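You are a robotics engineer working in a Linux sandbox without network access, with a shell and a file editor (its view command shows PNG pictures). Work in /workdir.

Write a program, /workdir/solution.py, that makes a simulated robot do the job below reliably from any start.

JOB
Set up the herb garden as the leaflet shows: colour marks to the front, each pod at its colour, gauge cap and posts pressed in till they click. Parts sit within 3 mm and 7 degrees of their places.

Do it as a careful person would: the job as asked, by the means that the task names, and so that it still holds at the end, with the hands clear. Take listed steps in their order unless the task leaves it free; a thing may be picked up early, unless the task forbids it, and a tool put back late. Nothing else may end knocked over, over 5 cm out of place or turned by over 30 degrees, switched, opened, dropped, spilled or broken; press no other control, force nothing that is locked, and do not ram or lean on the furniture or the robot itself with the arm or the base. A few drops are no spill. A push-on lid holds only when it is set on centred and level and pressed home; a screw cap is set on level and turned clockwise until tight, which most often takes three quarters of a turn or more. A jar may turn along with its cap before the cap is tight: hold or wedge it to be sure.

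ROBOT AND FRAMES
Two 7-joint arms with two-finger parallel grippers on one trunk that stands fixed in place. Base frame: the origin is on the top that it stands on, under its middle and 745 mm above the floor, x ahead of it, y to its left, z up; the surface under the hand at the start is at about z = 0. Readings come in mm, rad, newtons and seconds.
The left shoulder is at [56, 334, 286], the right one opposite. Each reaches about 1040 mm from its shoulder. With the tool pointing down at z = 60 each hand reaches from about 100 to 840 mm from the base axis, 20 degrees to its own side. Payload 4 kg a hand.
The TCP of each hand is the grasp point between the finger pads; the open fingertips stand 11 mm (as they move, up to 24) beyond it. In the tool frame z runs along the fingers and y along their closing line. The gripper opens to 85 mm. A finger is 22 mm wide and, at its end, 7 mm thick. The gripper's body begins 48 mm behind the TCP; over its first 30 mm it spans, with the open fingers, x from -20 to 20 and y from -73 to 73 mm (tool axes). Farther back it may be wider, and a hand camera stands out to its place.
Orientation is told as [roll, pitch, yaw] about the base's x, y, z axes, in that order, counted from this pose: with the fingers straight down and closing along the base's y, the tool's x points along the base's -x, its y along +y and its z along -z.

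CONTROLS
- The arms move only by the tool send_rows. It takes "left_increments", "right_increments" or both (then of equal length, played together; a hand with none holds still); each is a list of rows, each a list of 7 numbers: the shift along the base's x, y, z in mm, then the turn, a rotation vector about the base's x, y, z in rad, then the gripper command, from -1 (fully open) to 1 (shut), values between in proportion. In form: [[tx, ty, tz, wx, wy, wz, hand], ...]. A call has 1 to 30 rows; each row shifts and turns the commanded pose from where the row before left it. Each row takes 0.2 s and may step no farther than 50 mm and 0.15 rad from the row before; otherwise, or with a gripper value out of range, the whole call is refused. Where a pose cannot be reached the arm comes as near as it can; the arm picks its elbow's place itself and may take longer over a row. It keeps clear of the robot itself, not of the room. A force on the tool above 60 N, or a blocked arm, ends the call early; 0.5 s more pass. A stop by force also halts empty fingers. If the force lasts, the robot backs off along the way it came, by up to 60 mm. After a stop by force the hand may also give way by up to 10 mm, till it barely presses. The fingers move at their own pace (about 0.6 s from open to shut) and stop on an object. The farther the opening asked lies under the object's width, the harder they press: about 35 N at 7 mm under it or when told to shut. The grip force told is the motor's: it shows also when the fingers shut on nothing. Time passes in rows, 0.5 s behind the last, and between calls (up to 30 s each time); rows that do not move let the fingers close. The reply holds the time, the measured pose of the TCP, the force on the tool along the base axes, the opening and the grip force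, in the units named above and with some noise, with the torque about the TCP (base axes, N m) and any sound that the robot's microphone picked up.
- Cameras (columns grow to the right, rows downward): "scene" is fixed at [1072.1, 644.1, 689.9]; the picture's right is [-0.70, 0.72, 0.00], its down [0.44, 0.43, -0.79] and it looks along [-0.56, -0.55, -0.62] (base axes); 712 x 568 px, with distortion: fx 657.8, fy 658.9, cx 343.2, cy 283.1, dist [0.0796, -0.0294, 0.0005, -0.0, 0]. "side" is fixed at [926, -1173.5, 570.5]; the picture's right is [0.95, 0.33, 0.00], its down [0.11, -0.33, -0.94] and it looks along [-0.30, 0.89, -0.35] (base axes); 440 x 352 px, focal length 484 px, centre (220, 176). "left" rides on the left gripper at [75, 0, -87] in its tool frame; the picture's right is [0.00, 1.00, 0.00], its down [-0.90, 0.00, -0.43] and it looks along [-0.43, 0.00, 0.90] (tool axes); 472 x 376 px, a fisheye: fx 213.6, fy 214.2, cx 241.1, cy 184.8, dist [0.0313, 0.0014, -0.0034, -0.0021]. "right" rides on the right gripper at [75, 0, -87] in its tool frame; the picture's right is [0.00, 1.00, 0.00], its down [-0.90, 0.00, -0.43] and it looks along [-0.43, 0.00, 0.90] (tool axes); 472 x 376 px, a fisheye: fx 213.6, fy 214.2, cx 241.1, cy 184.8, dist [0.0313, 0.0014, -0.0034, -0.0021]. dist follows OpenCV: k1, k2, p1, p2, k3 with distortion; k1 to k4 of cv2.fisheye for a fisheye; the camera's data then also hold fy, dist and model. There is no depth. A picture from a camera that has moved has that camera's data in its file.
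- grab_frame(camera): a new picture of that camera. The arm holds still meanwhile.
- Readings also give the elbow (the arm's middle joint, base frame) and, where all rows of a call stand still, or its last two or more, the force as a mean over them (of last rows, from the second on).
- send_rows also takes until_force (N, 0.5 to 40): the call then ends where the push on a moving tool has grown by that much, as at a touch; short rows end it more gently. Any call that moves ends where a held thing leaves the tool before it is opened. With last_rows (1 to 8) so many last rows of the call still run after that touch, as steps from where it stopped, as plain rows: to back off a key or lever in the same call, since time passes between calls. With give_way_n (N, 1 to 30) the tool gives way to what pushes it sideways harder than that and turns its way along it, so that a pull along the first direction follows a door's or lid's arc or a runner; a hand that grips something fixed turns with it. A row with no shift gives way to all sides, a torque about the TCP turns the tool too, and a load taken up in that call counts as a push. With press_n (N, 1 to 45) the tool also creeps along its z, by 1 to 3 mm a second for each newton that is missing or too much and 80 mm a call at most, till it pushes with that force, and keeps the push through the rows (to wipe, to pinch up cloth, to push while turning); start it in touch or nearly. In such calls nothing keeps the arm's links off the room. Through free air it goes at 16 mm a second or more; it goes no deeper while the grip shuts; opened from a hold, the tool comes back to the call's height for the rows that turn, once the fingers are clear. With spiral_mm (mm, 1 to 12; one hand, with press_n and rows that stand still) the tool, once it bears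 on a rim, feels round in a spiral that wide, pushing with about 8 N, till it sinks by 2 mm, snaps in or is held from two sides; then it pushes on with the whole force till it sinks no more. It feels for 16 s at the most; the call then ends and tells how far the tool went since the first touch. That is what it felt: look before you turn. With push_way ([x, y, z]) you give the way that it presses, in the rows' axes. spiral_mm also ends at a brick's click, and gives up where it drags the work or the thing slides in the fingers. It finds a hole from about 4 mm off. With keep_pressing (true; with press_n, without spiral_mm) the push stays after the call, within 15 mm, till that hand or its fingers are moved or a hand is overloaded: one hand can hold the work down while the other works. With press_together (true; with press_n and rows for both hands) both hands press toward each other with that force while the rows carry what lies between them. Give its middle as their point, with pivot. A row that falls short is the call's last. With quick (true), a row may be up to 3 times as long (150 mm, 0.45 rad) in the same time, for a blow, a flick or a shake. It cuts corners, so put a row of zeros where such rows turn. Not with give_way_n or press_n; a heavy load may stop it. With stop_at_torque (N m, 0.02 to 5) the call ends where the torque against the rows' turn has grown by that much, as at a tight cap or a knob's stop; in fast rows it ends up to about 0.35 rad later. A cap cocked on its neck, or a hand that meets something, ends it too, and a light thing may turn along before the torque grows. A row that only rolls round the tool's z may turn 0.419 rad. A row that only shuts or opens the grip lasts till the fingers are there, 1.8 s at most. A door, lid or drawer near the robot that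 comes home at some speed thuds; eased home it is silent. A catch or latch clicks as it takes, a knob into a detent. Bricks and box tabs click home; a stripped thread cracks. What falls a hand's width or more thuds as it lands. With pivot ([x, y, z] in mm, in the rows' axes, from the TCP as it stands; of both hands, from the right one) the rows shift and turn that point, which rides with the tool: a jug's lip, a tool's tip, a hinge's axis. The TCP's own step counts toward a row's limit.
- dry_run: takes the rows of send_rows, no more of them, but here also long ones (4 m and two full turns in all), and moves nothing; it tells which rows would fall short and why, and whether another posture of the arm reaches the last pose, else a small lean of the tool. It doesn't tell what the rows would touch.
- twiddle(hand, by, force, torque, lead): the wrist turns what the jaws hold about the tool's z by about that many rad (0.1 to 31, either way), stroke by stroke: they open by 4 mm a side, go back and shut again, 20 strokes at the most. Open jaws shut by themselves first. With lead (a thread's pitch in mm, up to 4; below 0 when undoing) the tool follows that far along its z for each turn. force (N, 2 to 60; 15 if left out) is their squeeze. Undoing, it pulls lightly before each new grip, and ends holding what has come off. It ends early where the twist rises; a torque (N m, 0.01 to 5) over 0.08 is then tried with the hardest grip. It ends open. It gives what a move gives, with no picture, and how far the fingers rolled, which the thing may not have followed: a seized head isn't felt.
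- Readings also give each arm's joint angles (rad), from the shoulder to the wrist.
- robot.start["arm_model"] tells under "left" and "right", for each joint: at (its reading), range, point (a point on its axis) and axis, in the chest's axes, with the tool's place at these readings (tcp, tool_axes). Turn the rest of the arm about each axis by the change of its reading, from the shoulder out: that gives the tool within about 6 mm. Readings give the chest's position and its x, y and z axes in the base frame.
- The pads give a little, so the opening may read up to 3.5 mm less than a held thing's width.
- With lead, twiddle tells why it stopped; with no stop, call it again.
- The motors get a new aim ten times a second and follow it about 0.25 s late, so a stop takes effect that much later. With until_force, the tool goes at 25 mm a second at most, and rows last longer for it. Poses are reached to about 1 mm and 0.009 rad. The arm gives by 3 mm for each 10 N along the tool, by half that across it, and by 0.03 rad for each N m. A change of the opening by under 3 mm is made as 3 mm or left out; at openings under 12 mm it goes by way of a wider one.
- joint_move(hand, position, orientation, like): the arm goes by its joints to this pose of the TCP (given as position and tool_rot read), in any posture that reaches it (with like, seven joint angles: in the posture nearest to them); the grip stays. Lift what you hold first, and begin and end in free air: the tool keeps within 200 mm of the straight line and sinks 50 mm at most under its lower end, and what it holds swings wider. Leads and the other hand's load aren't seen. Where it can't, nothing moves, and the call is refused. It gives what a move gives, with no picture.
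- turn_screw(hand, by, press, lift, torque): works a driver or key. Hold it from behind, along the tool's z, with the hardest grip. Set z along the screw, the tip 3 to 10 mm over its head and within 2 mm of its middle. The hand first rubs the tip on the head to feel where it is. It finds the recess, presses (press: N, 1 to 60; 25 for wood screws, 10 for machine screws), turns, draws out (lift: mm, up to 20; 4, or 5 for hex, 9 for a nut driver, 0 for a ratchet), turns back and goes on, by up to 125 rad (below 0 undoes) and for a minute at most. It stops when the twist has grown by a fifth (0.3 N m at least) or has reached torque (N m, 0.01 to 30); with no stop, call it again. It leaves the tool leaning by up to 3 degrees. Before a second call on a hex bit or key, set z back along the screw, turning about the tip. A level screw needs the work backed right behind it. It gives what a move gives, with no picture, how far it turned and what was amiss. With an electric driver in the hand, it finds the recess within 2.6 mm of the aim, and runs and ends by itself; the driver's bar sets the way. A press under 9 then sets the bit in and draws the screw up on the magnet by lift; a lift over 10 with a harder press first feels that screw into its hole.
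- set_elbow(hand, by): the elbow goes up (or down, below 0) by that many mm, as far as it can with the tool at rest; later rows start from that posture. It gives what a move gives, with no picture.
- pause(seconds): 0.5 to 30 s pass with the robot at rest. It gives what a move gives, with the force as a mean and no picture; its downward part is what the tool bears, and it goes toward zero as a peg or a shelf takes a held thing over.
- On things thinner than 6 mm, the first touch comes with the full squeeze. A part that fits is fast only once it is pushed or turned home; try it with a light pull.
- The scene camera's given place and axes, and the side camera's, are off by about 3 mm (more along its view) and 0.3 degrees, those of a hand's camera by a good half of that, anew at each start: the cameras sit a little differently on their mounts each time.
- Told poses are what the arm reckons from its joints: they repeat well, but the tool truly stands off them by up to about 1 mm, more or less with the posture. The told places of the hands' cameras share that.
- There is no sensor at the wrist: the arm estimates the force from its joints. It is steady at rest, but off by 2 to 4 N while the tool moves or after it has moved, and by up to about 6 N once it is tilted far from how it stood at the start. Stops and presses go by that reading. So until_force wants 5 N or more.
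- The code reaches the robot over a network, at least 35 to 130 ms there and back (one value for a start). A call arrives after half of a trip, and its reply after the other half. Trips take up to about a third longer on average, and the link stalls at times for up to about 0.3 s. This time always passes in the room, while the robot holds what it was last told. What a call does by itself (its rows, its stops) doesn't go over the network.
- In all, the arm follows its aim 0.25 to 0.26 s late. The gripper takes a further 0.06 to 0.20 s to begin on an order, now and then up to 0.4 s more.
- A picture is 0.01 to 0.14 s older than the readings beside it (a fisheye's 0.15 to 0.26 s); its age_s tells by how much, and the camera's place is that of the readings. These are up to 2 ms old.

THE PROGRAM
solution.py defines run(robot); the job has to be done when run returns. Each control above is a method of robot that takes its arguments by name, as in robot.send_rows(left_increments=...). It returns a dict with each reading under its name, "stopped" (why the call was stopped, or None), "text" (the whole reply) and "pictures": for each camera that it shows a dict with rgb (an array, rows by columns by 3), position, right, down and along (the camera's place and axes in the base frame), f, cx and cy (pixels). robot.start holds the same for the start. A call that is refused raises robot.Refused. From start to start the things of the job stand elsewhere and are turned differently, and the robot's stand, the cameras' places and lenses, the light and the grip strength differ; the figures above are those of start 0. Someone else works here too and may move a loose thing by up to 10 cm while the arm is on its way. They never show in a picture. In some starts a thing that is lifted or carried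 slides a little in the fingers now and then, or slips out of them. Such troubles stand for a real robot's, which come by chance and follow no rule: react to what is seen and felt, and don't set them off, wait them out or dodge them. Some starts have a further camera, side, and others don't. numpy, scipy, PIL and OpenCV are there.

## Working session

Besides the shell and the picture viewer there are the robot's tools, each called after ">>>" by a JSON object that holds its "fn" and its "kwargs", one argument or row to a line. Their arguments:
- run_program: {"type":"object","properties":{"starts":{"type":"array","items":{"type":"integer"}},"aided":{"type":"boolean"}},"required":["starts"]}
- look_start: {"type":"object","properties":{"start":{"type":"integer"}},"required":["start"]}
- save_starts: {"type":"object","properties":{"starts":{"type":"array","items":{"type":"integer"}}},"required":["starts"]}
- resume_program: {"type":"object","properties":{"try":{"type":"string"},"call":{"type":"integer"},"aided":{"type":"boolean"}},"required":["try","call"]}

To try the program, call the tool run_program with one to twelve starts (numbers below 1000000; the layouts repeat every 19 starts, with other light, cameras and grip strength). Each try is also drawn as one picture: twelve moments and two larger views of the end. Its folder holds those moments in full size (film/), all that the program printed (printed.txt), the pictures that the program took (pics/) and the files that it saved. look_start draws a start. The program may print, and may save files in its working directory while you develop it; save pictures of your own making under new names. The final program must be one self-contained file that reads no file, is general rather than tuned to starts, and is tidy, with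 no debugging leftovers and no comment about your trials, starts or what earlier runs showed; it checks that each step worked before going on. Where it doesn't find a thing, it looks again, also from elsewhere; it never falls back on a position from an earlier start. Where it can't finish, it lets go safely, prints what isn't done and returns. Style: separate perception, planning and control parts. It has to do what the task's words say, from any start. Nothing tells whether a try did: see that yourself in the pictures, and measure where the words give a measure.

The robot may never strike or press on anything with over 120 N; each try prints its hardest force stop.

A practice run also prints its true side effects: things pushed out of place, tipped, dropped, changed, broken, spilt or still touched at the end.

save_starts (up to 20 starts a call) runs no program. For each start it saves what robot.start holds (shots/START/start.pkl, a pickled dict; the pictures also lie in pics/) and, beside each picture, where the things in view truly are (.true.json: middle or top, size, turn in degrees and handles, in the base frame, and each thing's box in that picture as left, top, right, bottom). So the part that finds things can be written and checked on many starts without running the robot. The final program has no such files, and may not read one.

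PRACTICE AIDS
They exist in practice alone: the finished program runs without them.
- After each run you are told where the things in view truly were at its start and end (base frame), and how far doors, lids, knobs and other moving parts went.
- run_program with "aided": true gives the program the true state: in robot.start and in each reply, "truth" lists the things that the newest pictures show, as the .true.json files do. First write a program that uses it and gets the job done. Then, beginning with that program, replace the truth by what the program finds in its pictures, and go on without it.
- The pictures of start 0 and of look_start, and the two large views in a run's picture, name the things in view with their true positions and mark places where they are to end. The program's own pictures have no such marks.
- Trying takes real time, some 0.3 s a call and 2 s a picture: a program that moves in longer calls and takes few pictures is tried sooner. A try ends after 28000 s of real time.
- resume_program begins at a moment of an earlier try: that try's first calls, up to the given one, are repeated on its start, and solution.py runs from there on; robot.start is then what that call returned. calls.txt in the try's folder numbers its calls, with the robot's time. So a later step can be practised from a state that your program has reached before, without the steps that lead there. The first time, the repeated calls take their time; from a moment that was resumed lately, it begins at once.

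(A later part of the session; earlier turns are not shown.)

View /workdir/runs/021_start61/film.png

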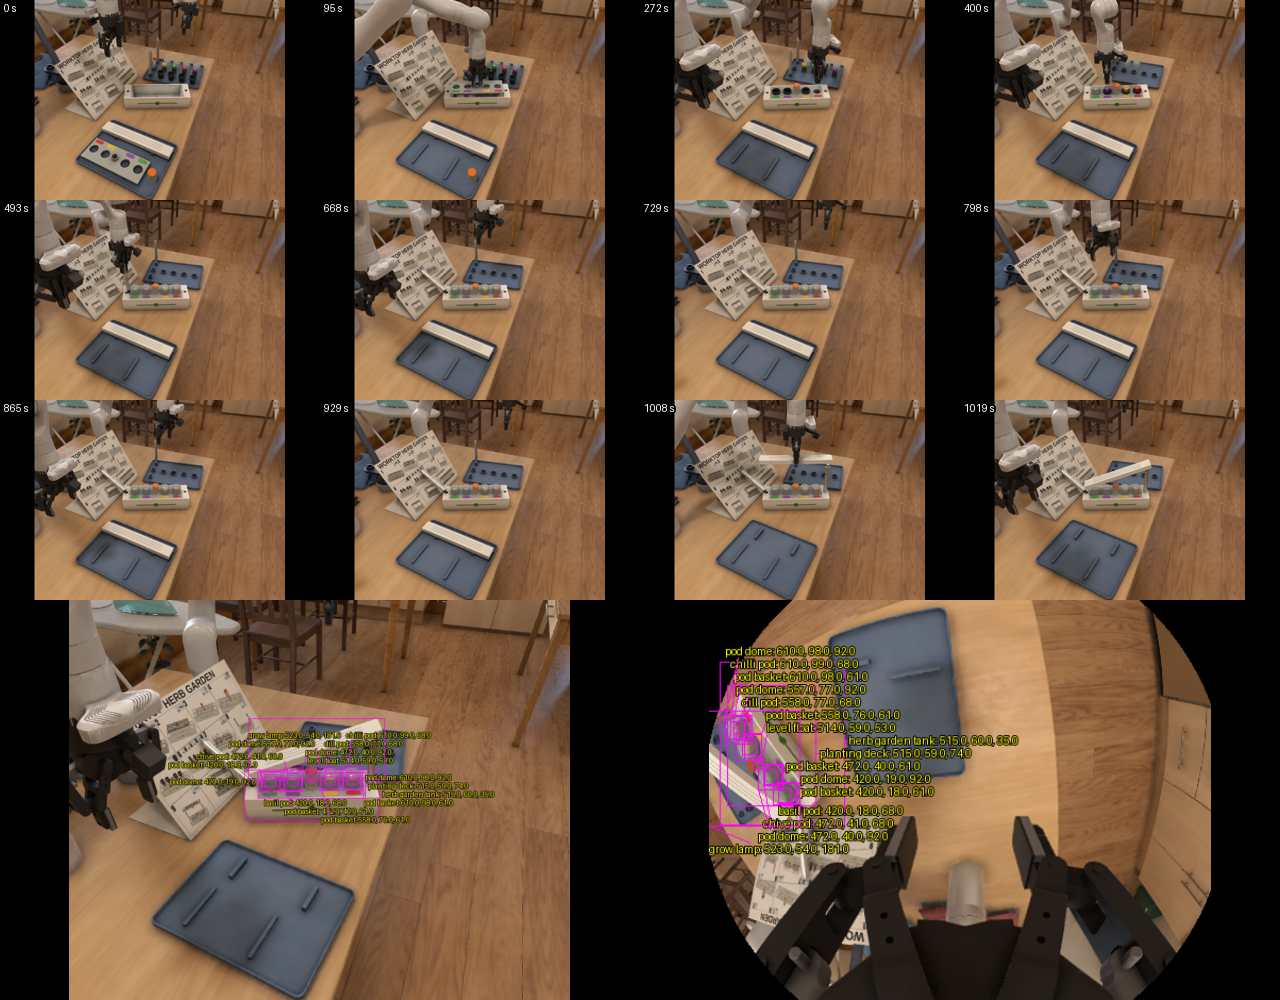

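```bash
cd /workdir && awk '/== post -148.5/{f=1} /== post 148.5/{f=0} f' runs/021_start61/log.txt | sed -E 's/  +/ /g; s/\[ /[/g' | cut -c1-200 | head -100; awk '/== lamp/{f=1} f' runs/021_start61/log.txt | sed -E 's/  +/ /g; s/\[ /[/g' | cut -c1-200 | tail -22
```

```text
== post -148.5 t471.0 cpu 51
 choose 292 post [397. 274. 92.] lean 0.00 left pitch 0.0 cost 0.1 to [378. 2. 52.] lean 0.00
 #347 t474.4 l n10 d[-271.1 144.5 86.3] w[-3. 8. 109.] -> [338.4, 240.9, 231.9] F[0.6 -1.1 -1.2] o85.2/0.1 
 pic 110 left #348
 refine True post edge 0.55 [397.6 273. 4. ] yaw -0.00 tilt [0. 2.]
 #350 t476.2 l n4 d[58.6 32.8 -9.9] w[-2. -1. 0.] -> [397.8, 273.8, 222.3] F[-1.4 -1.1 -0.3] o32.8/0.1 
 pic 111 left #351
 refine True post edge 0.34 [397.6 273.3 4. ] yaw 0.00 tilt [-0. -0.]
 #352 t479.6 l n13 d[0. 0. -60.] w[0. 0. 0.] {'until_force': 8.0} -> [397.6, 273.6, 162.0] F[0.5 -1.2 0.1] o32.8/0.1 
 #353 t480.6 l n1 d[0. 0. 0.] w[0. 0. 0.] -> [397.7, 273.6, 162.3] F[0.4 -1.2 0.2] o18.4/22.2 
 #354 t481.9 l n3 d[0. 0. 25.] w[0. 0. 0.] -> [397.3, 273.7, 187.4] F[-0.8 -0.6 -2.4] o18.0/22.4 
 #356 t484.4 l n9 d[-19.3 -271.7 99.8] w[2. -2. -640.] -> [377.5, 1.6, 287.5] F[-1.2 0.6 -1.9] o18.4/22.1 
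 pic 112 left #357
 pic 113 scene #358
 held 0.29 moved [-0. -0.1 -0. ] [-0. -0. -0.]
 garden True 0.84/0.81/448 [515.2 59.6 0.1] yaw 23.04 tilt [-0. -0.]
 #359 t487.0 l n4 d[-0. -0.4 -37.1] w[0. 0. 0.] -> [378.2, 1.6, 249.5] F[-1.2 -0.3 -0.6] o18.4/22.6 
 #360 t488.1 l n2 d[0. -0.7 -11. ] w[-0. 0. 0.] -> [379.6, -0.5, 248.4] F[-2.1 1.1 16.4] o18.4/22.5 
 #361 t489.1 l n2 d[-0.8 1.7 -14.6] w[-2. 14. -5.] -> [378.8, 2.0, 236.6] F[-2.4 1.2 20.1] o18.4/23.8 
 #362 t490.1 l n2 d[-0.2 -0.8 -2. ] w[0. -0. 0.] -> [378.8, 1.6, 234.5] F[-2.3 2.9 20.7] o18.8/23.0 
 #363 t491.1 l n2 d[-0.2 -0.8 -0.5] w[-0. 0. 0.] -> [379.3, 0.8, 233.8] F[-2.1 3.6 21.3] o18.8/23.3 
 part in tank frame [-147.4 0.2 75.5] yaw -59.83 tilt [-5. -5.] 1.13
 #364 t492.9 l n6 d[0. 0. -29.] w[0. 0. 0.] {'until_force': 8.0} -> [380.2, 1.4, 216.5] F[-0.5 0.7 -2.1] o18.0/21.6 TOUCH 
 part in tank frame [-145.5 1.5 58.2] yaw -59.71 tilt [-10. -12.] 1.0
 pic 114 left #365
 pic 115 scene #366
 held 0.41 moved [12.5 -0.8 -2.5] [1. 82. 0.]
 #367 t511.2 l n3 d[0. 0. 0.] w[0. 0. 0.] {'press_n': 10, 'spiral_mm': 4} -> [381.8, 1.2, 211.0] F[-0.8 -0.6 6.5] o18.0/22.6 {'the left tool went since the first touch': [1.2, 0.3, -1.5]}
 part in tank frame [-134.4 -6.8 55.2] yaw -60.90 tilt [-72. 41.] 
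 #368 t512.7 l n1 d[0. 0. 0.] w[0. 0. 0.] -> [381.5, 1.1, 210.9] F[-1.1 -0.9 -0.4] o27.2/0.0 
 #369 t514.3 l n5 d[0. 0. 66.2] w[0. 0. 0.] -> [381.8, 3.1, 272.5] F[-2.1 -0.4 -1.6] o27.2/0.1 
 pic 116 left #370
 garden True 0.85/0.83/452 [515.2 59.4 0. ] yaw 23.05 tilt [-0. -0.]
 #371 t515.8 l n1 d[0. 0. 0.] w[0. 0. 0.] -> [381.9, 3.3, 271.9] F[-2.1 -0.4 -1.7] o0.0/22.9 
 #373 t517.2 l n3 d[-3.4 -2. -8.4] w[-9. 8. -0.] -> [378.2, 1.5, 263.5] F[0.2 0.3 1.1] o0.0/22.5 
 #374 t518.6 l n4 d[0. 0. -17.] w[0. 0. 0.] {'until_force': 8.0} -> [378.4, 1.1, 246.4] F[-0.4 -1.3 0.8] o0.0/23.1 
 #375 t519.8 l n3 d[0. 0. -7.] w[0. 0. 0.] -> [378.6, 1.0, 239.4] F[-2.6 -1.1 0.4] o0.0/22.5 
 #376 t521.0 l n3 d[0. 0. -7.] w[0. 0. 0.] -> [378.6, 0.9, 233.0] F[-1.4 -0.1 -0.4] o0.0/22.4 
 #377 t522.2 l n3 d[0. 0. 17.] w[0. 0. 0.] -> [378.0, 1.3, 249.9] F[-0.6 -0.3 -3.4] o0.0/22.6 
 #378 t523.3 l n2 d[0. 0. 25.] w[0. 0. 0.] -> [378.0, 1.5, 275.2] F[-1.8 0.2 -1.8] o0.0/22.3 
 pic 117 left #379
 garden True 0.82/0.78/441 [515.1 59.5 0.1] yaw 23.02 tilt [-0. -0.]
 #380 t524.6 l n1 d[0. 0. 0.] w[0. 0. 0.] -> [378.0, 1.6, 274.9] F[-1.8 0.2 -1.7] o0.0/23.0 
 #382 t526.0 l n3 d[-0.1 0.1 -10.9] w[0. -0. -0.] -> [377.8, 1.4, 264.0] F[-0.9 -0.5 -0.4] o0.0/23.0 
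 #383 t527.4 l n4 d[0. 0. -17.] w[0. 0. 0.] {'until_force': 8.0} -> [377.9, 1.6, 247.2] F[-1.9 0.2 0.1] o0.0/22.6 
 #384 t528.6 l n3 d[0. 0. -7.] w[0. 0. 0.] -> [378.3, 1.1, 240.4] F[-2.3 0.8 1.4] o0.0/22.7 
 #385 t529.9 l n3 d[0. 0. -7.] w[0. 0. 0.] -> [378.1, 1.2, 233.7] F[0.4 0.3 1. ] o0.0/22.7 
 #386 t531.1 l n3 d[0. 0. 17.] w[0. 0. 0.] -> [377.9, 1.3, 250.9] F[-0.5 -0.7 -2. ] o0.0/21.9 
 #387 t532.1 l n2 d[0. 0. 25.] w[0. 0. 0.] -> [378.0, 1.2, 275.8] F[-0.3 0.1 -2.2] o0.0/22.4 
 pic 118 left #388
 garden True 0.84/0.81/442 [515. 59.5 0.1] yaw 23.05 tilt [-0. -0.]
 #389 t533.2 l n1 d[0. 0. 0.] w[0. 0. 0.] -> [378.0, 1.3, 275.5] F[-0.2 0.1 -2.1] o0.0/22.7 
 #391 t534.7 l n3 d[-0. -0.1 -11. ] w[0. 0. -0.] -> [378.0, 1.1, 264.6] F[-1.3 0.4 -0.5] o0.0/22.7 
 #392 t536.1 l n4 d[0. 0. -17.] w[0. 0. 0.] {'until_force': 8.0} -> [378.0, 1.5, 247.7] F[-0.5 1.1 -0.3] o0.0/23.4 
 #393 t537.3 l n3 d[0. 0. -7.] w[0. 0. 0.] -> [377.9, 1.3, 240.5] F[0. -0.4 0. ] o0.0/22.6 
 #394 t538.6 l n3 d[0. 0. -7.] w[0. 0. 0.] -> [377.9, 1.3, 234.4] F[-1.3 0. -1.1] o0.0/22.9 
 #395 t539.8 l n3 d[0. 0. 17.] w[0. 0. 0.] -> [378.1, 1.3, 251.6] F[-0.8 -0.9 -3.2] o0.0/22.4 
 #396 t540.9 l n2 d[0. 0. 25.] w[0. 0. 0.] -> [378.0, 1.2, 276.6] F[0.5 0. -1.9] o0.0/23.1 
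 pic 119 left #397
 pic 120 scene #398
 garden True 0.86/0.83/439 [515.1 59.6 0.1] yaw 23.04 tilt [-0. -0.]
 seated False post colour None edge [0.14, 0.05] 0.37/0.32/118 [-150.4 0.9 51.5] yaw -60.00 tilt [11. -5.]
 #400 t543.8 l n8 d[-52.2 -25.7 -2.5] w[0. 0. -822.] -> [325.5, -24.0, 273.1] F[0.3 0.4 -1.7] o85.2/0.1 
 pic 121 left #401
 #403 t545.7 l n5 d[52.5 104.8 0. ] w[-0. -0. 260.] -> [378.9, 80.5, 273.7] F[-1.9 -1.4 -2.1] o85.2/0.1 
 pic 122 left #404
 pic 123 scene #405
 garden True 0.89/0.87/991 [514.9 58.9 0.1] yaw 23.07 tilt [-0. -0.]
 seated False post colour None edge [0.11, 0.13, 0.02] 0.35/0.30/190 [-148.1 1.5 51.9] yaw -60.00 tilt [-2. -9.]
 #406 t549.3 l n10 d[55.3 330.1 93.7] w[-0. -0. 876.] -> [433.5, 411.4, 367.2] F[-1.6 -1.2 -0.4] o85.2/0.1 
 #408 t552.4 r n11 d[4.8 376.4 -83.9] w[-0. 0. 874.] -> [439.0, -34.0, 282.3] F[0.3 -0.8 0.1] o85.2/0.0 
 pic 124 right #409
 #411 t554.5 r n6 d[-99.3 93.6 0. ] w[-0. -0. 284.] -> [340.1, 59.6, 282.6] F[0. -0.2 -0.1] o85.2/0.1 
 pic 125 right #412
 #414 t556.6 r n6 d[-133.9 -84. 40. ] w[-0. -0. 180.] -> [206.1, -25.0, 322.2] F[-0.3 0. 0.7] o85.2/0.0 
 pic 126 right #415
 #417 t559.0 r n7 d[151.4 -151.6 -40. ] w[0. 0. -643.] -> [358.0, -176.6, 282.4] F[-1. 0.1 1. ] o85.2/0.0 
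 pic 127 right #418
 pic 128 scene #419
 refine True lamp edge 0.78 [535.1 -217.6 19. ] yaw 174.35 tilt [-0. 5.]
 search, missing then ['post']
 saved state 16 at call 419
 #799 t1007.8 r n5 d[-46.8 109.3 -0.2] w[-0. 0. 3.] -> [517.3, 59.2, 273.3] F[-0.1 -1.2 -1.6] o48.0/28.2 
 pic 268 right #800
 true held - belief, tool axes [-0.3 -1. 0.5] tilt 0 vs 0.2
 pic 269 scene #801
 true held - belief, tool axes [-0.3 -1. 0.5] tilt 0 vs 0.2
 held 0.64 moved [0. -0. 0.] [-0. 1. 0.]
 #802 t1010.6 r n3 d[-0.4 0.8 -15.5] w[-0. 0. 8.] -> [517.1, 60.2, 257.6] F[-0.4 -0.2 -1.6] o48.0/28.2 
 #803 t1011.6 r n2 d[-0.6 -0.8 0. ] w[-0. 0. -0.] -> [516.7, 59.0, 258.1] F[-0.2 0.5 -1.9] o48.0/28.5 
 part in tank frame [0.4 -0.2 232.4] yaw -179.92 tilt [-1. -4.] 0.56
 #804 t1013.0 r n4 d[0. 0. -19.4] w[0. 0. 0.] {'until_force': 8.0} -> [516.8, 59.4, 239.8] F[0. -0.8 2.3] o48.0/29.0 
 part in tank frame [0.8 0.2 214.1] yaw -179.80 tilt [-8. -6.] 0.0
 #805 t1014.0 r n1 d[0. 0. 0.] w[0. 0. 0.] -> [515.7, 58.7, 238.4] F[0.2 -0.4 1. ] o57.6/0.1 
 #806 t1015.3 r n3 d[0. 0. 37.8] w[0. 0. 0.] -> [516.7, 58.0, 276.6] F[-0.7 0.6 -0.1] o57.6/0.0 
 pic 270 right #807
 ODD lamp [521.0, 56.0, 187.0] yaw -155.0 tilt 16 true - belief [6. -3. -38.]
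 pic 271 scene #808
 garden True 0.97/0.80/170 [515. 58.8 0. ] yaw 23.22 tilt [-0. -0.]
 seated True lamp colour None edge [0.52, 0.07] 0.50/0.34/642 [0.2 -1.4 219.3] yaw 179.85 tilt [-11. 12.]
 saved state 20 at call 808
 #809 t1019.1 r n13 d[-79.8 -469.2 90.3] w[-0. -1. -608.] -> [436.2, -411.2, 366.7] F[-0.5 0.9 1. ] o57.6/0.0 
!! Not sure: the post is not plainly seen at its place.
end t1019.1 cpu 215 joints [0.89 0.94 0.75 2.16 0.38 1.72 2.72] [0.97 0.94 1.13 1.96 0.58 1.69 2.36]
```

```bash
cd /workdir && cat src/80_job.py
```

```text
# ---------------------------------------------------------------------------
# The job
# ---------------------------------------------------------------------------

@dataclass
class Seat:
    """A part's place in the tank's frame."""
    name: str
    x: float
    z: float
    entry: float            # from this far above its place the part may meet what it goes into
    play: float             # it is aimed to within this
    slack: float            # it is in when it stops no farther than this above its place
    clicks: bool = False
    part: Body = None       # once one has been set there
    done: bool = False      # once that has been pressed home or seen there
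    doubt: str = None


def leaflet_steps(colours):
    return ([Seat("deck", 0, LEDGE_HEIGHT, 8, 0.5, 2), Seat("float", 0, 6, 80, 0.7, 5), Seat("cap", 0, 70, 30, 0.5, 5, True)]
            + [Seat("basket", x, 38, 32, 1.0, 4) for x in HOLE_XS]
            + [Seat(colour + " pod", x, 41, 43, 1.0, 4) for x, colour in zip(HOLE_XS, colours)]
            + [Seat("dome", x, 70, 24, 0.6, 6) for x in HOLE_XS]
            + [Seat("post", x, 51.5, 19, 0.5, 6, True) for x in POST_XS] + [Seat("lamp", 0, 215, 12, 0.5, 3)])


ATTEMPTS = 6
SURVEY_HEIGHT = 370.0
HOVER = 20.0            # a part is brought this far over what it may meet
FOUR_LOOKS = ((30, -70), (30, 70), (-130, 110), (-130, -110))
TWO_LOOKS = ((20, -60), (-20, 60))
UNSEEN = Body("unseen", Shape([Box(900, 1700, 0, 185)], round=False), level_pose(550, 0, 0))


class Job:
    def __init__(self, robot):
        self.link = Link(robot)
        self.arms = {name: Arm(self.link, name) for name in ("left", "right")}
        self.linkages = {name: arm.linkage for name, arm in self.arms.items()}
        self.cameras = Cameras(self.link, self.arms)
        self.scene = Scene()
        self.calibrated = set()
        self.searching = True   # then unknown things may stand anywhere
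        self.held = None
        self.rest = None        # where the held part can be put down
        self.tried_grasps = []  # since the last part went in
        self.suspect = None     # where something was last found amiss
        self.seats = []
        self.thuds_explained = self.snaps_explained = 0

    # -- moving

    def obstacles(self, *but):
        return self.scene.bodies(self.held, *but) + self.scene.vanished + [UNSEEN] * self.searching

    def carries(self, arm):
        return self.held is not None and self.held.parent is arm

    def balls(self, arm):
        if self.carries(arm):
            return with_load(hand_balls(arm.opening), self.held.shape, self.held.local)
        return np.vstack([hand_balls(opening) for opening in {round(arm.opening), round(arm.asked)}])

    def go(self, arm, goals):
        """Takes the hand to the first of the goals that it has a clear way to, and gives that goal."""
        arm.resync()
        for goal in goals[:6]:
            route = plan_route(arm.linkage, arm.pose, goal, self.balls(arm), self.obstacles(), arm.twist)
            if route is None:
                continue
            self.make_room(arm, route)
            if arm.can_follow(route):
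                arm.travel(route)
                return goal
        raise NoWay(f"the {arm.name} arm has no clear way")

    def make_room(self, arm, route):
        idle = next(other for other in self.arms.values() if other is not arm)
        poses = np.array(arm.way(route, 80, 0.5))
        busy = np.concatenate([ball_centres(poses, self.balls(arm)[::5]), arm.linkage.links(poses)[:, 6:]], 1)
        self.park(idle, busy.reshape(-1, 3))

    def park(self, arm, busy):
        parking = plan_parking(arm.linkage, arm.pose, busy, self.obstacles())
        if parking is not None and np.linalg.norm((parking - arm.pose)[:3, 3]) > 10:
            arm.travel(plan_route(arm.linkage, arm.pose, parking, self.balls(arm), self.obstacles(), arm.twist) or [parking])

    def withdraw(self, arm, least=0.0):
        """Raises the hand straight up till it is clear, even if it opens fully."""
        balls = np.vstack([self.balls(arm), hand_balls(FULL_OPENING)])
        arm.resync()
        rise = plan_withdrawal(arm.linkage, arm.pose, least, balls, self.scene.bodies(self.held))
        if rise > 0:
            arm.shift(UP * rise)

    def unwind(self, arm):
        goal = plan_unwinding(arm.linkage, arm.pose)
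        arm.shift(UP * max(goal[2, 3] - arm.pose[2, 3], 0), 30)
        self.make_room(arm, [goal])
        if arm.pose[2, 3] > goal[2, 3] - 90:
            arm.unwind(goal)

    def free_arms(self):
        """Takes both hands clear, and gives a wound-up arm an easy posture if its hand is empty."""
        for arm in self.arms.values():
            self.withdraw(arm)
        for arm in self.arms.values():
            if arm.wound_up() and not self.carries(arm):
                with suppress(Setback):
                    self.unwind(arm)

    # -- looking

    def nearest_arm(self, point):
        return min(self.arms.values(), key=lambda arm: np.linalg.norm((arm.linkage.shoulder - point)[:2]))

    def look_at(self, arm, target, height=SURVEY_HEIGHT, twist=None):
        eye = self.cameras.in_tool[arm.name][:3, 3]
        if not self.carries(arm):
            arm.asked = FULL_OPENING
        self.go(arm, plan_vantages(arm.linkage, arm.pose, eye, target, height, self.obstacles(), twist))
        return self.cameras.take(arm.name)

    def calibrate(self, arm):
        target = self.scene.tank.pose[:3, 3]
        twists = np.array([-1.7, 0.0, 1.7]) * (1 if arm.twist < 0 else -1)
        views = [self.look_at(arm, target, 310, twist) for twist in twists]
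        mount = self.scene.calibrate(views)
        if mount is None:
            raise Setback("the tank is not where it was")
        self.cameras.mounts[arm.name] = mount
        self.calibrated.add(arm.name)
        return views

    def look_round(self, spot, offsets, height=SURVEY_HEIGHT):
        """Views of a spot from a fixed camera, and from those of the offsets that the nearest hand can get to."""
        arm, views = self.nearest_arm(spot), []
        if arm.name not in self.calibrated:
            self.calibrate(arm)
        ahead = unit((spot - arm.linkage.shoulder) * [1, 1, 0])
        for along, across in offsets:
            with suppress(NoWay):
                view = self.look_at(arm, spot + along * ahead + across * np.cross(UP, ahead), height, 0.0)
                views.append(view)
        return views + [self.cameras.take(name) for name in self.cameras.fixed[:1]]

    def survey(self, spot, offsets=FOUR_LOOKS):
        """Looks at a spot from several sides, checks the parts known there and adds the missing ones."""
        views = self.look_round(spot * [1, 1, 0], offsets)
        if len(views) > 2:
            self.scene.confirm(views)
            self.scene.search(views, around(spot, 270), anyhow=bool(self.seats))
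        return views

    def sweep(self):
        """Surveys all round the tank till no part is missing."""
        middle = self.scene.tank.pose[:3, 3]
        spots = [spot for spot in middle + lattice((-130, 130), (-520, -260, 0, 260, 520), (0,))
                 if 300 < np.linalg.norm((spot - self.nearest_arm(spot).linkage.shoulder)[:2]) < 780]
        known = np.array([body.middle for body in self.scene.bodies(self.scene.leaflet)])
        for spot in sorted(spots, key=lambda spot: np.linalg.norm(known - spot, axis=1).min()):
            if self.scene.missing():
                self.survey(spot)

    def without_arms(self, views):
        """The views without the feet of the arms, which from afar look like the garden's pale parts."""
        feet = [Body("arm", ARM_FOOT, level_pose(*linkage.shoulder[:2], 0)) for linkage in self.linkages.values()]
        return [view.without(feet) for view in views]

    def discover(self):
        """Finds the leaflet and the tank wherever they are: in the first pictures or else from further places."""
        scene, cameras = self.scene, self.cameras
        views, cameras.first_views, scene.tank = self.without_arms(cameras.first_views), [], None
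        if not (scene.find_leaflet(views) and scene.find_tank(views)):
            for spot in lattice((480,), (0, -300, 300), (0,)):
                with suppress(NoWay):
                    views += self.without_arms([self.look_at(self.nearest_arm(spot), spot), cameras.take(cameras.fixed[0])])
            scene.find_leaflet(views)
            if not scene.find_tank(views):
                raise Setback("the tank is not to be seen")
        return views

    def follow_tank(self):
        """Makes sure of the tank's place, at or near where it was."""
        scene, cameras = self.scene, self.cameras
        middle = scene.tank.pose[:3, 3]
        arm = self.nearest_arm(middle)
        if self.carries(arm):
            arm = next(other for other in self.arms.values() if other is not arm)
        views = [self.look_at(arm, middle), cameras.take(cameras.fixed[0])]
        if not scene.track_garden(views) and not (scene.find_tank(views, around(middle, 320)) and scene.track_garden(views)):
            raise Setback("the tank is not to be seen")

    def prepare(self):
        """Finds the tank, its front, the kit and the order of the colours."""
        scene, cameras = self.scene, self.cameras
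        earlier = self.discover()
        self.free_arms()
        views = self.calibrate(self.nearest_arm(scene.tank.middle))
        for name in cameras.fixed:
            views.append(cameras.take(name))
            cameras.mounts[name] = scene.calibrate_fixed(views[-1])
        distant = self.without_arms(views)
        scene.find_leaflet(earlier + distant)
        for spot in scene.guess_deck(distant):
            views += self.survey(spot, TWO_LOOKS)
        for spot in scene.guess_kit(distant):
            views += self.survey(spot)
        self.sweep()
        if "post" in scene.missing():
            raise Setback("a post is not to be seen")
        for spot in transform(scene.tank.pose, lattice((0,), (-210, 210), (0,))):
            if scene.find_front(views)[0] < 0.02:
                views.append(self.look_at(self.nearest_arm(spot), spot, 280))
        front, back = scene.find_front(views)
        if front - back < 0.03:
            raise Setback("the tank's front is not to be seen")
        decks = [body for body in scene.loose if body.shape is DECK]
        if not decks:
            raise Setback("the deck is not to be seen")
        colours = scene.mark_colours(decks[0], views)
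        self.seats, self.searching = leaflet_steps(colours), False

    # -- taking and setting down

    def goal(self, seat):
        return self.scene.tank.pose @ level_pose(seat.x, 0, seat.z)

    def choose(self, transfers, entry):
        """The best of the transfers that has a clear route, or None; grasps like those that failed come late."""
        def cost(transfer):
            grasp = transfer.part.pose @ transfer.grip
            failures = sum(np.linalg.norm((grasp - failed)[:3, 3]) < 20 and np.linalg.norm(turn_between(grasp, failed)) < 0.5
                           for failed in self.tried_grasps)
            return transfer.cost + 2 * failures + 0.5 * (transfer.hand not in self.calibrated)

        for transfer in sorted(transfers, key=cost)[:30]:
            part = transfer.part
            balls = with_load(hand_balls(part.shape.width), part.shape, inverse(transfer.grip))
            hover = shifted(transfer.goal @ transfer.grip, UP * (entry + 8))
            if plan_route(self.linkages[transfer.hand], part.pose @ transfer.grip, hover, balls, self.obstacles(part)):
                return transfer
        return None

    def fetch(self, seat):
        """Takes up a part for the seat; one that has fallen over is first stood up, if it has to be."""
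        parts = [part for part in self.scene.loose if part.name == seat.name]
        for stopovers_left in (3, 2, 1, 0):
            transfers = [transfer for part in parts for transfer in
                         plan_transfers(self.linkages, part, self.goal(seat), seat.entry, self.obstacles(part))]
            transfer = self.choose([transfer for transfer in transfers if not transfer.awkward], seat.entry)
            if transfer or not stopovers_left or not any(self.turn_up(part) for part in parts if part.fallen):
                break
        transfer = transfer or self.choose(transfers, seat.entry)
        if transfer is None:
            raise Setback(f"there is no way to bring a {seat.name}" if parts else f"no {seat.name} is to be seen")
        self.pick(transfer)

    def turn_up(self, part):
        """Sets a fallen part down a step nearer to standing; tells whether there was a way."""
        views = self.look_round((part.middle + self.scene.tank.middle) / 2, TWO_LOOKS)
        places = self.scene.free_places(views[:-1], part)
        if part.shape.floor(part.pose) < RAISED:
            places.append(level_pose(*part.middle[:2], TRAY_FLOOR / 2))
        transfer = self.choose(plan_stopovers(self.linkages, part, places, self.obstacles(part)), 17)
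        if transfer:
            self.pick(transfer)
            self.rest = transfer.goal
            self.put_down()
        return transfer is not None

    def sight(self, arm, part, views):
        """Adds the hand's picture to the views and fits the part to them."""
        views.append(self.cameras.take(arm.name))
        if not self.scene.refine(part, views):
            self.scene.forget(part)
            raise Setback(f"the {part.name} is not where it was")

    def approach(self, arm, part, grip):
        """Looks at the part closely and brings the open fingers over it; gives the pose in which to grasp it."""
        views, arm.asked = [], FULL_OPENING
        if lean_of(part.pose) < 0.3:
            eye = self.cameras.in_tool[arm.name][:3, 3]
            self.go(arm, plan_overlooks(arm.linkage, part.pose @ grip, eye, part, self.obstacles()))
        else:
            views = self.look_round(part.middle, TWO_LOOKS, 200)[:-1]
            self.look_at(arm, part.middle, 170)
        self.sight(arm, part, views)
        rise = UP * (grip_depth(part.pose @ grip, part) + 18)
        arm.asked = min(part.shape.width + APPROACH_ROOM, FULL_OPENING)
        self.go(arm, [shifted(part.pose @ grip, rise)])
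        self.sight(arm, part, views)
        grasp = (levelled(part.pose, part.pose[2, 3]) if part.shape.round and not part.fallen else part.pose) @ grip
        arm.settle(shifted(grasp, rise), [[0, 0, 0]], 1.5, 1)
        return grasp

    def pick(self, transfer):
        arm, part, shape = self.arms[transfer.hand], transfer.part, transfer.part.shape
        if arm.name not in self.calibrated:
            self.calibrate(arm)
        self.suspect = part.middle
        self.tried_grasps.append(part.pose @ transfer.grip)
        grasp = self.approach(arm, part, transfer.grip)
        if arm.lower(arm.pose[2, 3] - grasp[2, 3]) and arm.pose[2, 3] > grasp[2, 3] + 2:
            raise Setback(f"the fingers met something beside the {part.name}")
        arm.settle(grasp, [[0, 0, 0]], 1.8, 1)
        arm.set_opening(shape.width - shape.squeeze)
        if not arm.grips(shape.width):
            arm.set_opening(shape.width + APPROACH_ROOM)
            raise Setback(f"the fingers missed the {part.name}")
        self.held, self.rest = part, part.pose
        part.attach(arm)
        part.local = between_jaws(shape, part.local, inverse(transfer.grip))
        arm.shift(UP * 25, 9)
        self.check_hold()

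    def check_hold(self):
        if not self.held.parent.grips(self.held.shape.width):
            raise Setback(f"the {self.held.name} slipped out of the fingers")

    def release(self):
        part, arm, self.held = self.held, self.held.parent, None
        arm.set_opening(part.shape.width + RELEASE_ROOM)
        part.attach(None)
        self.withdraw(arm, grip_depth(arm.pose, part) + 22)

    def look_at_held(self):
        self.check_hold()
        arm = self.held.parent
        views = self.cameras.take_pair(arm)
        self.scene.track_held(self.held, views, arm.pose)
        return views

    def bring(self, seat):
        """Takes the held part over its place and looks at both; gives its goal in the tank's frame."""
        scene, part, arm = self.scene, self.held, self.held.parent
        goal = plan_setting(arm.linkage, arm.pose, part.shape, inverse(part.local), self.goal(seat), seat.entry,
                            seat.slack - 1, self.obstacles())
        if goal is None:
            raise NoWay(f"the {part.name} cannot be set down as it is held")
        goal, self.suspect = inverse(scene.tank.pose) @ goal, None
        tops = [body.local[2, 3] + body.shape.height for body in scene.installed if abs(body.local[0, 3] - seat.x) < 160]
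        rises = max([seat.entry + HOVER] + [top + 14 - seat.z for top in tops]), seat.entry + HOVER, seat.entry + 10
        hovers = [self.tool_above(goal, rise) for rise in rises]
        if part.shape is LAMP:
            hovers = [shifted(hovers[0], scene.tank.pose[:3, 1] * aside) for aside in (-120, 120, -90, 90)]
        self.go(arm, hovers)
        if not scene.track_garden(self.look_at_held()[:1], seat.x):
            raise Setback("the tank is not where it was")
        if part.shape is LAMP:
            self.go(arm, [self.tool_above(goal, rise) for rise in rises])
            self.look_at_held()
        return goal

    def tool_above(self, goal, rise):
        return shifted(self.scene.tank.pose @ goal @ inverse(self.held.local), UP * rise)

    def insert(self, seat, goal):
        """Lowers the held part into its place; tells whether it went in."""
        part, arm = self.held, self.held.parent

        def height():
            return (inverse(self.scene.tank.pose) @ part.pose)[2, 3] - seat.z

        ends = [[0, 0, 0]] if part.shape.round else [[-140, 0, 0], [140, 0, 0]]
        arm.settle(self.tool_above(goal, seat.entry + 5), transform(part.local, ends), seat.play)
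        self.check_hold()
        arm.lower(height() + 2 + 3 * seat.clicks, 5.0 if part.shape is DOME else TOUCH_FORCE)
        if height() > seat.slack:
            self.look_at_held()
        if height() > seat.slack:
            arm.wiggle(10, 4)
        if height() > seat.slack:
            self.look_at_held()
        self.check_hold()
        return height() <= seat.slack

    def place(self, seat):
        part, arm = self.held, self.held.parent
        try:
            for _ in range(2):
                goal = self.bring(seat)
                if self.insert(seat, goal):
                    break
                self.withdraw(arm, 20)
            else:
                raise NoWay(f"the {part.name} does not go in")
        except NoWay:
            self.put_down()
            raise
        self.release()
        self.occupy(seat, part, goal)

    def occupy(self, seat, part, local):
        part.parent, part.local = self.scene.tank, local
        self.scene.install(part)
        seat.part, seat.doubt, self.tried_grasps = part, None, []

    def put_down(self):
        """Sets the held part down at its resting place."""
        part, arm = self.held, self.held.parent
        goal = plan_setting(arm.linkage, arm.pose, part.shape, inverse(part.local), self.rest, 0, 5, self.obstacles())
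        tool = (self.rest if goal is None else goal) @ inverse(part.local)
        self.go(arm, [shifted(tool, UP * 25)])
        arm.settle(shifted(tool, UP * 22), [part.local[:3, 3]], 0.7)
        arm.lower(28)
        self.release()
        if part.shape.round:
            lean, place = part.shape.nearest_rest(part.pose, part.shape.floor(self.rest))
            part.pose = place @ part.shape.resting(lean)

    def click(self, arm, seat):
        """Presses on the part's top with the shut fingers; tells whether it snapped home."""
        self.scene.track_garden([self.cameras.take(arm.name)], seat.x)
        top = transform(seat.part.pose, UP * seat.part.shape.height)
        presses = plan_presses(arm.linkage, arm.pose, top, self.obstacles(seat.part))
        arm.set_opening(0)
        over = self.go(arm, [shifted(press, UP * 12) for press in presses])
        arm.settle(over, [UP * tip_depth(0)], 1.0, 2)
        arm.lower(17)
        snapped = arm.press_till_snap()
        self.withdraw(arm, 25)
        return snapped

    def verify(self, seat, views):
        """Checks that the part is at its place, if need be from other sides; if it is not, searches for it."""
        scene, part = self.scene, seat.part
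        if scene.seated(part, views):
            return
        views = self.look_round(part.middle, TWO_LOOKS, 220)
        scene.track_garden(views[:-1], seat.x)
        if scene.seated(part, views):
            return
        scene.installed.remove(part)
        self.survey(part.middle)
        if part.name not in scene.missing():
            seat.part, seat.done = None, False
            raise Setback(f"the {part.name} did not stay at its place")
        scene.installed.append(part)
        seat.doubt = "is not plainly seen at its place"

    def review(self):
        """Looks whether the small parts that are in have stayed in."""
        thuds = self.link.thuds()
        for side in (-1, 1):
            seats = [seat for seat in self.seats if seat.done and seat.part.shape.round and not seat.clicks
                     and np.copysign(1, seat.x) == side and self.scene.uncovered(seat.part)]
            if seats:
                views = self.look_round(transform(self.scene.tank.pose, [80 * side, 0, 100]), [(0, 0)], 240)
                self.scene.track_garden(views[:-1], 80 * side)
            for seat in seats:
                self.verify(seat, views)
        self.thuds_explained = thuds

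    def secure(self, seat):
        """Presses a part that is at its place till it clicks, if it is to click, or else looks at it."""
        arm = min(self.arms.values(), key=lambda arm: np.linalg.norm(arm.pose[:3, 3] - seat.part.middle))
        clicked = seat.clicks and (self.link.snaps() > self.snaps_explained or any(self.click(arm, seat) for _ in range(3)))
        if not clicked:
            seat.doubt = "was not heard to click" if seat.clicks else None
            views = self.cameras.take_pair(arm)
            self.scene.track_garden(views[:1], seat.x)
            self.verify(seat, views)
        seat.done, self.snaps_explained = True, self.link.snaps()

    def install(self, seat):
        if seat.part is None:
            if self.held is None:
                self.fetch(seat)
            self.place(seat)
        self.secure(seat)

    def open_seats(self):
        return [seat for seat in self.seats if not seat.done]

    def advance(self):
        """Does the first step of the leaflet that is not done."""
        for seat in self.open_seats()[:1]:
            if self.held is None and seat.part is None and (self.link.thuds() > self.thuds_explained or seat is self.seats[-1]):
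                self.review()
            self.install(seat)

    # -- going on after setbacks

    def search_seats(self):
        """Looks whether a lost part has dropped into a place: into its own, or into one that it has to be taken from."""
        scene, shape = self.scene, KINDS[self.open_seats()[0].name].shape
        for seat in self.open_seats():
            names = [name for name in scene.missing() if KINDS[name].shape is shape]
            if names and seat.part is None and KINDS[seat.name].shape is shape and shape is not DECK:
                views = self.look_round(transform(self.goal(seat), shape.middle), TWO_LOOKS, 220)
                scene.track_garden(views[:-1], seat.x)
                for part in [Body(name, shape, self.goal(seat)) for name in names]:
                    if seat.part is None and scene.seated(part, views):
                        scene.loose.append(part)
                        if part.name == seat.name:
                            self.occupy(seat, part, level_pose(seat.x, 0, seat.z))

    def search_lost(self):
        """Looks where something was amiss; for what is still missing, in the places, all round, and on the garden."""
        if self.suspect is not None:
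            self.survey(self.suspect)
        self.search_seats()
        self.sweep()
        if self.scene.missing() and self.scene.tank.shape is GARDEN:
            self.scene.search_garden(self.look_round(self.scene.tank.middle, FOUR_LOOKS, 280))

    def recover(self):
        """Frees the hands and looks again at whatever may have changed."""
        if self.held and not self.held.parent.grips(self.held.shape.width):
            self.suspect = self.held.middle
            self.scene.loose.remove(self.held)
            self.held = None
        self.free_arms()
        if self.seats:
            self.searching = True
            try:
                with suppress(Setback):
                    self.follow_tank()
                if self.held is None:
                    self.search_lost()
            finally:
                self.searching = False

    def persist(self, step):
        """Tries a step till it works, with a new look after each setback; tells whether it did."""
        for attempt in range(ATTEMPTS):
            try:
                if attempt:
                    self.recover()
                step()
                return True
            except Setback as setback:
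                print(f"Setback: {setback}.")
        return False

    def work(self):
        if self.seats or self.persist(self.prepare):
            for _ in range(2 * len(self.seats)):
                if not self.open_seats() or not self.persist(self.advance):
                    break

    def finish(self):
        """Puts down what is held and takes both hands away from the garden."""
        try:
            if self.held and self.held.parent.grips(self.held.shape.width):
                self.put_down()
            for arm in self.arms.values():
                self.withdraw(arm)
                if self.scene.tank:
                    self.park(arm, transform(self.scene.tank.pose, lattice((-150, 0, 150), (0,), (70, 230))))
        except Setback as setback:
            print(f"Setback while leaving: {setback}.")

    def report(self):
        lines = [f"Not sure: the {seat.name} {seat.doubt}." for seat in self.seats if seat.done and seat.doubt]
        undone = [seat.name for seat in self.open_seats()] if self.seats else ["everything"]
        if undone:
            lines.append("Not done: " + ", ".join(undone) + ".")
        print("\n".join(lines) or "The herb garden is set up.")


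def run(robot):
    job = Job(robot)
    job.work()
    job.finish()
    job.report()
```

```bash
cd /workdir && cat src/70_control.py
```

```text
# ---------------------------------------------------------------------------
# Control
# ---------------------------------------------------------------------------

ROWS_PER_CALL = 30
TOUCH_FORCE = 8.0
MAX_PUSH = 54.0
SIDEWAYS_GIVE = 0.15    # mm for each N
EASY_POSTURE = [0.0, 0.4, 0.0, 1.3, 0.0, 1.5, 0.0]


class Setback(Exception):
    """A step did not go as planned; it may be tried again after a new look."""


class NoWay(Setback):
    """There is no clear way to where the hand should go."""


class Link:
    """The robot's controls, with a record of what its microphone has picked up."""

    def __init__(self, robot):
        self.robot, self.start, self.heard = robot, robot.start, []

    def call(self, control, **arguments):
        try:
            reply = getattr(self.robot, control)(**arguments)
        except self.robot.Refused as refusal:
            raise Setback(f"{control} was refused: {refusal}") from refusal
        if reply.get("heard"):
            self.heard.append(str(reply["heard"]))
        return reply

    def snaps(self):
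        return sum("snap" in sound or "click" in sound for sound in self.heard)

    def thuds(self):
        return sum("thud" in sound for sound in self.heard)


class Arm:
    """One arm with its gripper. `pose` is the measured pose of the TCP and `aim` the commanded one."""

    def __init__(self, link, name):
        self.link, self.name = link, name
        self.linkage = Linkage(link.start, name)
        self.read(link.start)
        self.aim, self.asked, self.cramped = self.pose, FULL_OPENING, False

    def read(self, reply):
        rotation = Rotation.from_euler("xyz", reply[self.name + "_tool_rot"]).as_matrix() @ FINGERS_DOWN
        self.pose = make_pose(reply[self.name + "_position"], rotation)
        self.opening = reply[self.name + "_opening"]
        self.force = np.array(reply.get(self.name + "_mean force", reply[self.name + "_wrist_force"]), float)
        self.joints = list(reply[self.name + "_joint angles"])
        self.twist = self.linkage.twist_sign * self.joints[6]

    def grips(self, width):
        """Whether something of about that width keeps the jaws from shutting as far as asked."""
        return max(self.asked + 0.9, width - 4) < self.opening < width + 3

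    def rows(self, poses):
        grip = float(np.clip(1 - 2 * self.asked / FULL_OPENING, -1, 1))
        return [[*map(float, (last - first)[:3, 3]), *map(float, turn_between(first, last)), grip]
                for first, last in zip([self.aim, *poses], poses)]

    def send(self, poses, **options):
        """Plays one row for each pose; gives the last reply."""
        for index in range(0, len(poses), ROWS_PER_CALL):
            part = list(poses[index:index + ROWS_PER_CALL])
            reply = self.link.call("send_rows", **{self.name + "_increments": self.rows(part)}, **options)
            self.read(reply)
            if reply["stopped"] or "press_n" in options:
                self.aim = make_pose(self.pose[:3, 3], self.aim[:3, :3])
                break
            self.aim = part[-1]
        return reply

    def way(self, corners, shift, angle):
        """Poses from the aim through the corners, gentle at both ends of each leg."""
        poses, first, near = [], self.aim, self.twist
        for last in corners:
            count = int(np.ceil(self.linkage.steps(first, last, shift, angle, near)))
            sizes = np.r_[0.5, np.ones(max(count - 1, 0)), 0.5]
            poses += list(self.linkage.line(first, last, np.cumsum(sizes) / sizes.sum(), near))
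            first, near = last, self.linkage.twist(last, near if count < 3 else 0.0)
        return poses

    def resync(self):
        if np.linalg.norm((self.aim - self.pose)[:3, 3]) > 2.5:
            self.aim = make_pose(self.pose[:3, 3], self.aim[:3, :3])
        if np.linalg.norm(turn_between(self.aim, self.pose)) > 0.016:
            self.aim = make_pose(self.aim[:3, 3], self.pose[:3, :3])

    def can_follow(self, corners):
        verdict = self.link.call("dry_run", **{self.name + "_increments": self.rows(self.way(corners, 400, 0.8))})["text"]
        self.cramped = "fall short" in verdict and "at its end" in verdict
        return "fall short" not in verdict

    def travel(self, corners, shift=45.0, angle=0.14):
        self.resync()
        poses = self.way(corners, shift, angle)
        reply = self.send(poses + poses[-1:])
        if reply["stopped"]:
            raise Setback(f"the {self.name} arm was stopped on its way")
        if np.linalg.norm((self.pose - corners[-1])[:3, 3]) > 6 or np.linalg.norm(turn_between(self.pose, corners[-1])) > 0.05:
            self.aim = self.pose
            raise Setback(f"the {self.name} arm fell short")

    def wound_up(self):
        """Whether the joints that roll the arm's links are turned far, or a joint's end has just barred a way."""
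        rolls = np.abs(self.joints[0:5:2])
        return self.cramped or rolls.max() > 2.4 or rolls[:2].sum() > 2.9

    def unwind(self, pose):
        """Goes to a pose by the joints, into the posture that leaves them most room."""
        angles = Rotation.from_matrix(pose[:3, :3] @ FINGERS_DOWN.T).as_euler("xyz")
        self.read(self.link.call("joint_move", hand=self.name, position=pose[:3, 3].tolist(), orientation=angles.tolist(),
                                 like=EASY_POSTURE))
        self.aim, self.cramped = self.pose, False

    def shift(self, offset, step=15.0, **options):
        count = int(np.linalg.norm(offset) / step) + 1
        return self.send([shifted(self.aim, offset * (index + 1) / count) for index in range(count)], **options)

    def lower(self, depth, force=TOUCH_FORCE):
        """Goes down by `depth` or till it touches; tells whether it touched."""
        return bool(self.shift(-UP * depth, 5.0, until_force=force)["stopped"])

    def wiggle(self, force, width):
        """Feels round for the way in while it pushes down."""
        self.send([self.aim] * 3, press_n=force, push_way=[0, 0, -1], spiral_mm=width)

    def press_till_snap(self):
        """Pushes down harder and harder, giving way sideways, till something snaps, and eases off; tells whether it did."""
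        start, snaps, level = self.aim, self.link.snaps(), self.pose[2, 3]
        for _ in range(12):
            if self.link.snaps() > snaps or self.force[2] > MAX_PUSH - 3 or self.pose[2, 3] < level - 10:
                break
            push = UP * np.clip(0.3 * (MAX_PUSH - self.force[2]), 2, 7)
            if self.shift(SIDEWAYS_GIVE * self.force * [1, 1, 0] * (self.force[2] > TOUCH_FORCE) - push, 3.0)["stopped"]:
                break
        self.shift((start - self.aim)[:3, 3] + UP * 3, 8.0)
        return self.link.snaps() > snaps

    def set_opening(self, opening):
        self.asked = min(opening, FULL_OPENING)
        return self.send([self.aim])

    def settle(self, goal, probes, tolerance, tries=5):
        """Corrects the aim till the probes (points in the tool frame) are where the goal puts them."""
        for attempt in range(tries + 1):
            misses = transform(goal, probes) - transform(self.pose, probes)
            miss = np.linalg.norm(misses[:, :2], axis=1).max()
            if miss < tolerance * (1 + 0.15 * attempt) or attempt == tries:
                return miss
            rotation = turn_between(self.pose, goal)
            spread = np.linalg.norm((misses - misses.mean(0))[:, :2], axis=1).max()
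            if np.linalg.norm(rotation) < 0.012:
                rotation = rotation * UP * (spread > tolerance / 2)
            lever = transform(self.pose, probes).mean(0) - self.pose[:3, 3]
            offset = (misses.mean(0) - np.cross(rotation, lever)) * (1.0 if miss > 2 else 0.7)
            target = make_pose(self.aim[:3, 3] + offset, turn(rotation) @ self.aim[:3, :3])
            self.send(self.way([target], 15, 0.08))


class Cameras:
    """Takes pictures, with the robot masked out and the mounts as far as they are calibrated."""

    def __init__(self, link, arms):
        self.link, self.arms = link, arms
        pictures = link.start["pictures"]
        self.fixed = [name for name in pictures if name not in arms]
        self.mounts = {name: np.eye(4) for name in pictures}
        self.in_tool = {name: inverse(arm.pose) @ told_pose(pictures[name]) for name, arm in arms.items()}
        self.woods = {}
        self.first_views = [self.view(name, picture) for name, picture in pictures.items()]

    def view(self, name, picture):
        view = View(picture, self.mounts[name])
        for arm in self.arms.values():
            balls = hand_balls(arm.opening)
            if arm.name == name:
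                arm.pose = view.told @ inverse(self.in_tool[name])
            if arm.name == name or name in self.fixed:
                balls = balls[balls[:, 2] < -70]
                for block in hand_blocks(arm.opening):
                    view.hide(transform(arm.pose, block), 1 if name in self.fixed else 2)
            if arm.name != name:
                view.hide_balls(ball_centres(arm.pose, balls), balls[:, 3])
        if name not in self.woods:
            self.woods[name] = wood_colour(view, np.mean([arm.pose[:3, 3] for arm in self.arms.values()], 0))
        view.wood = self.woods[name]
        return view

    def take(self, name):
        return self.view(name, self.link.call("grab_frame", camera=name)["pictures"][name])

    def take_pair(self, arm):
        """A picture from the hand and one from the side."""
        return [self.take(name) for name in [arm.name] + self.fixed[:1]]
```

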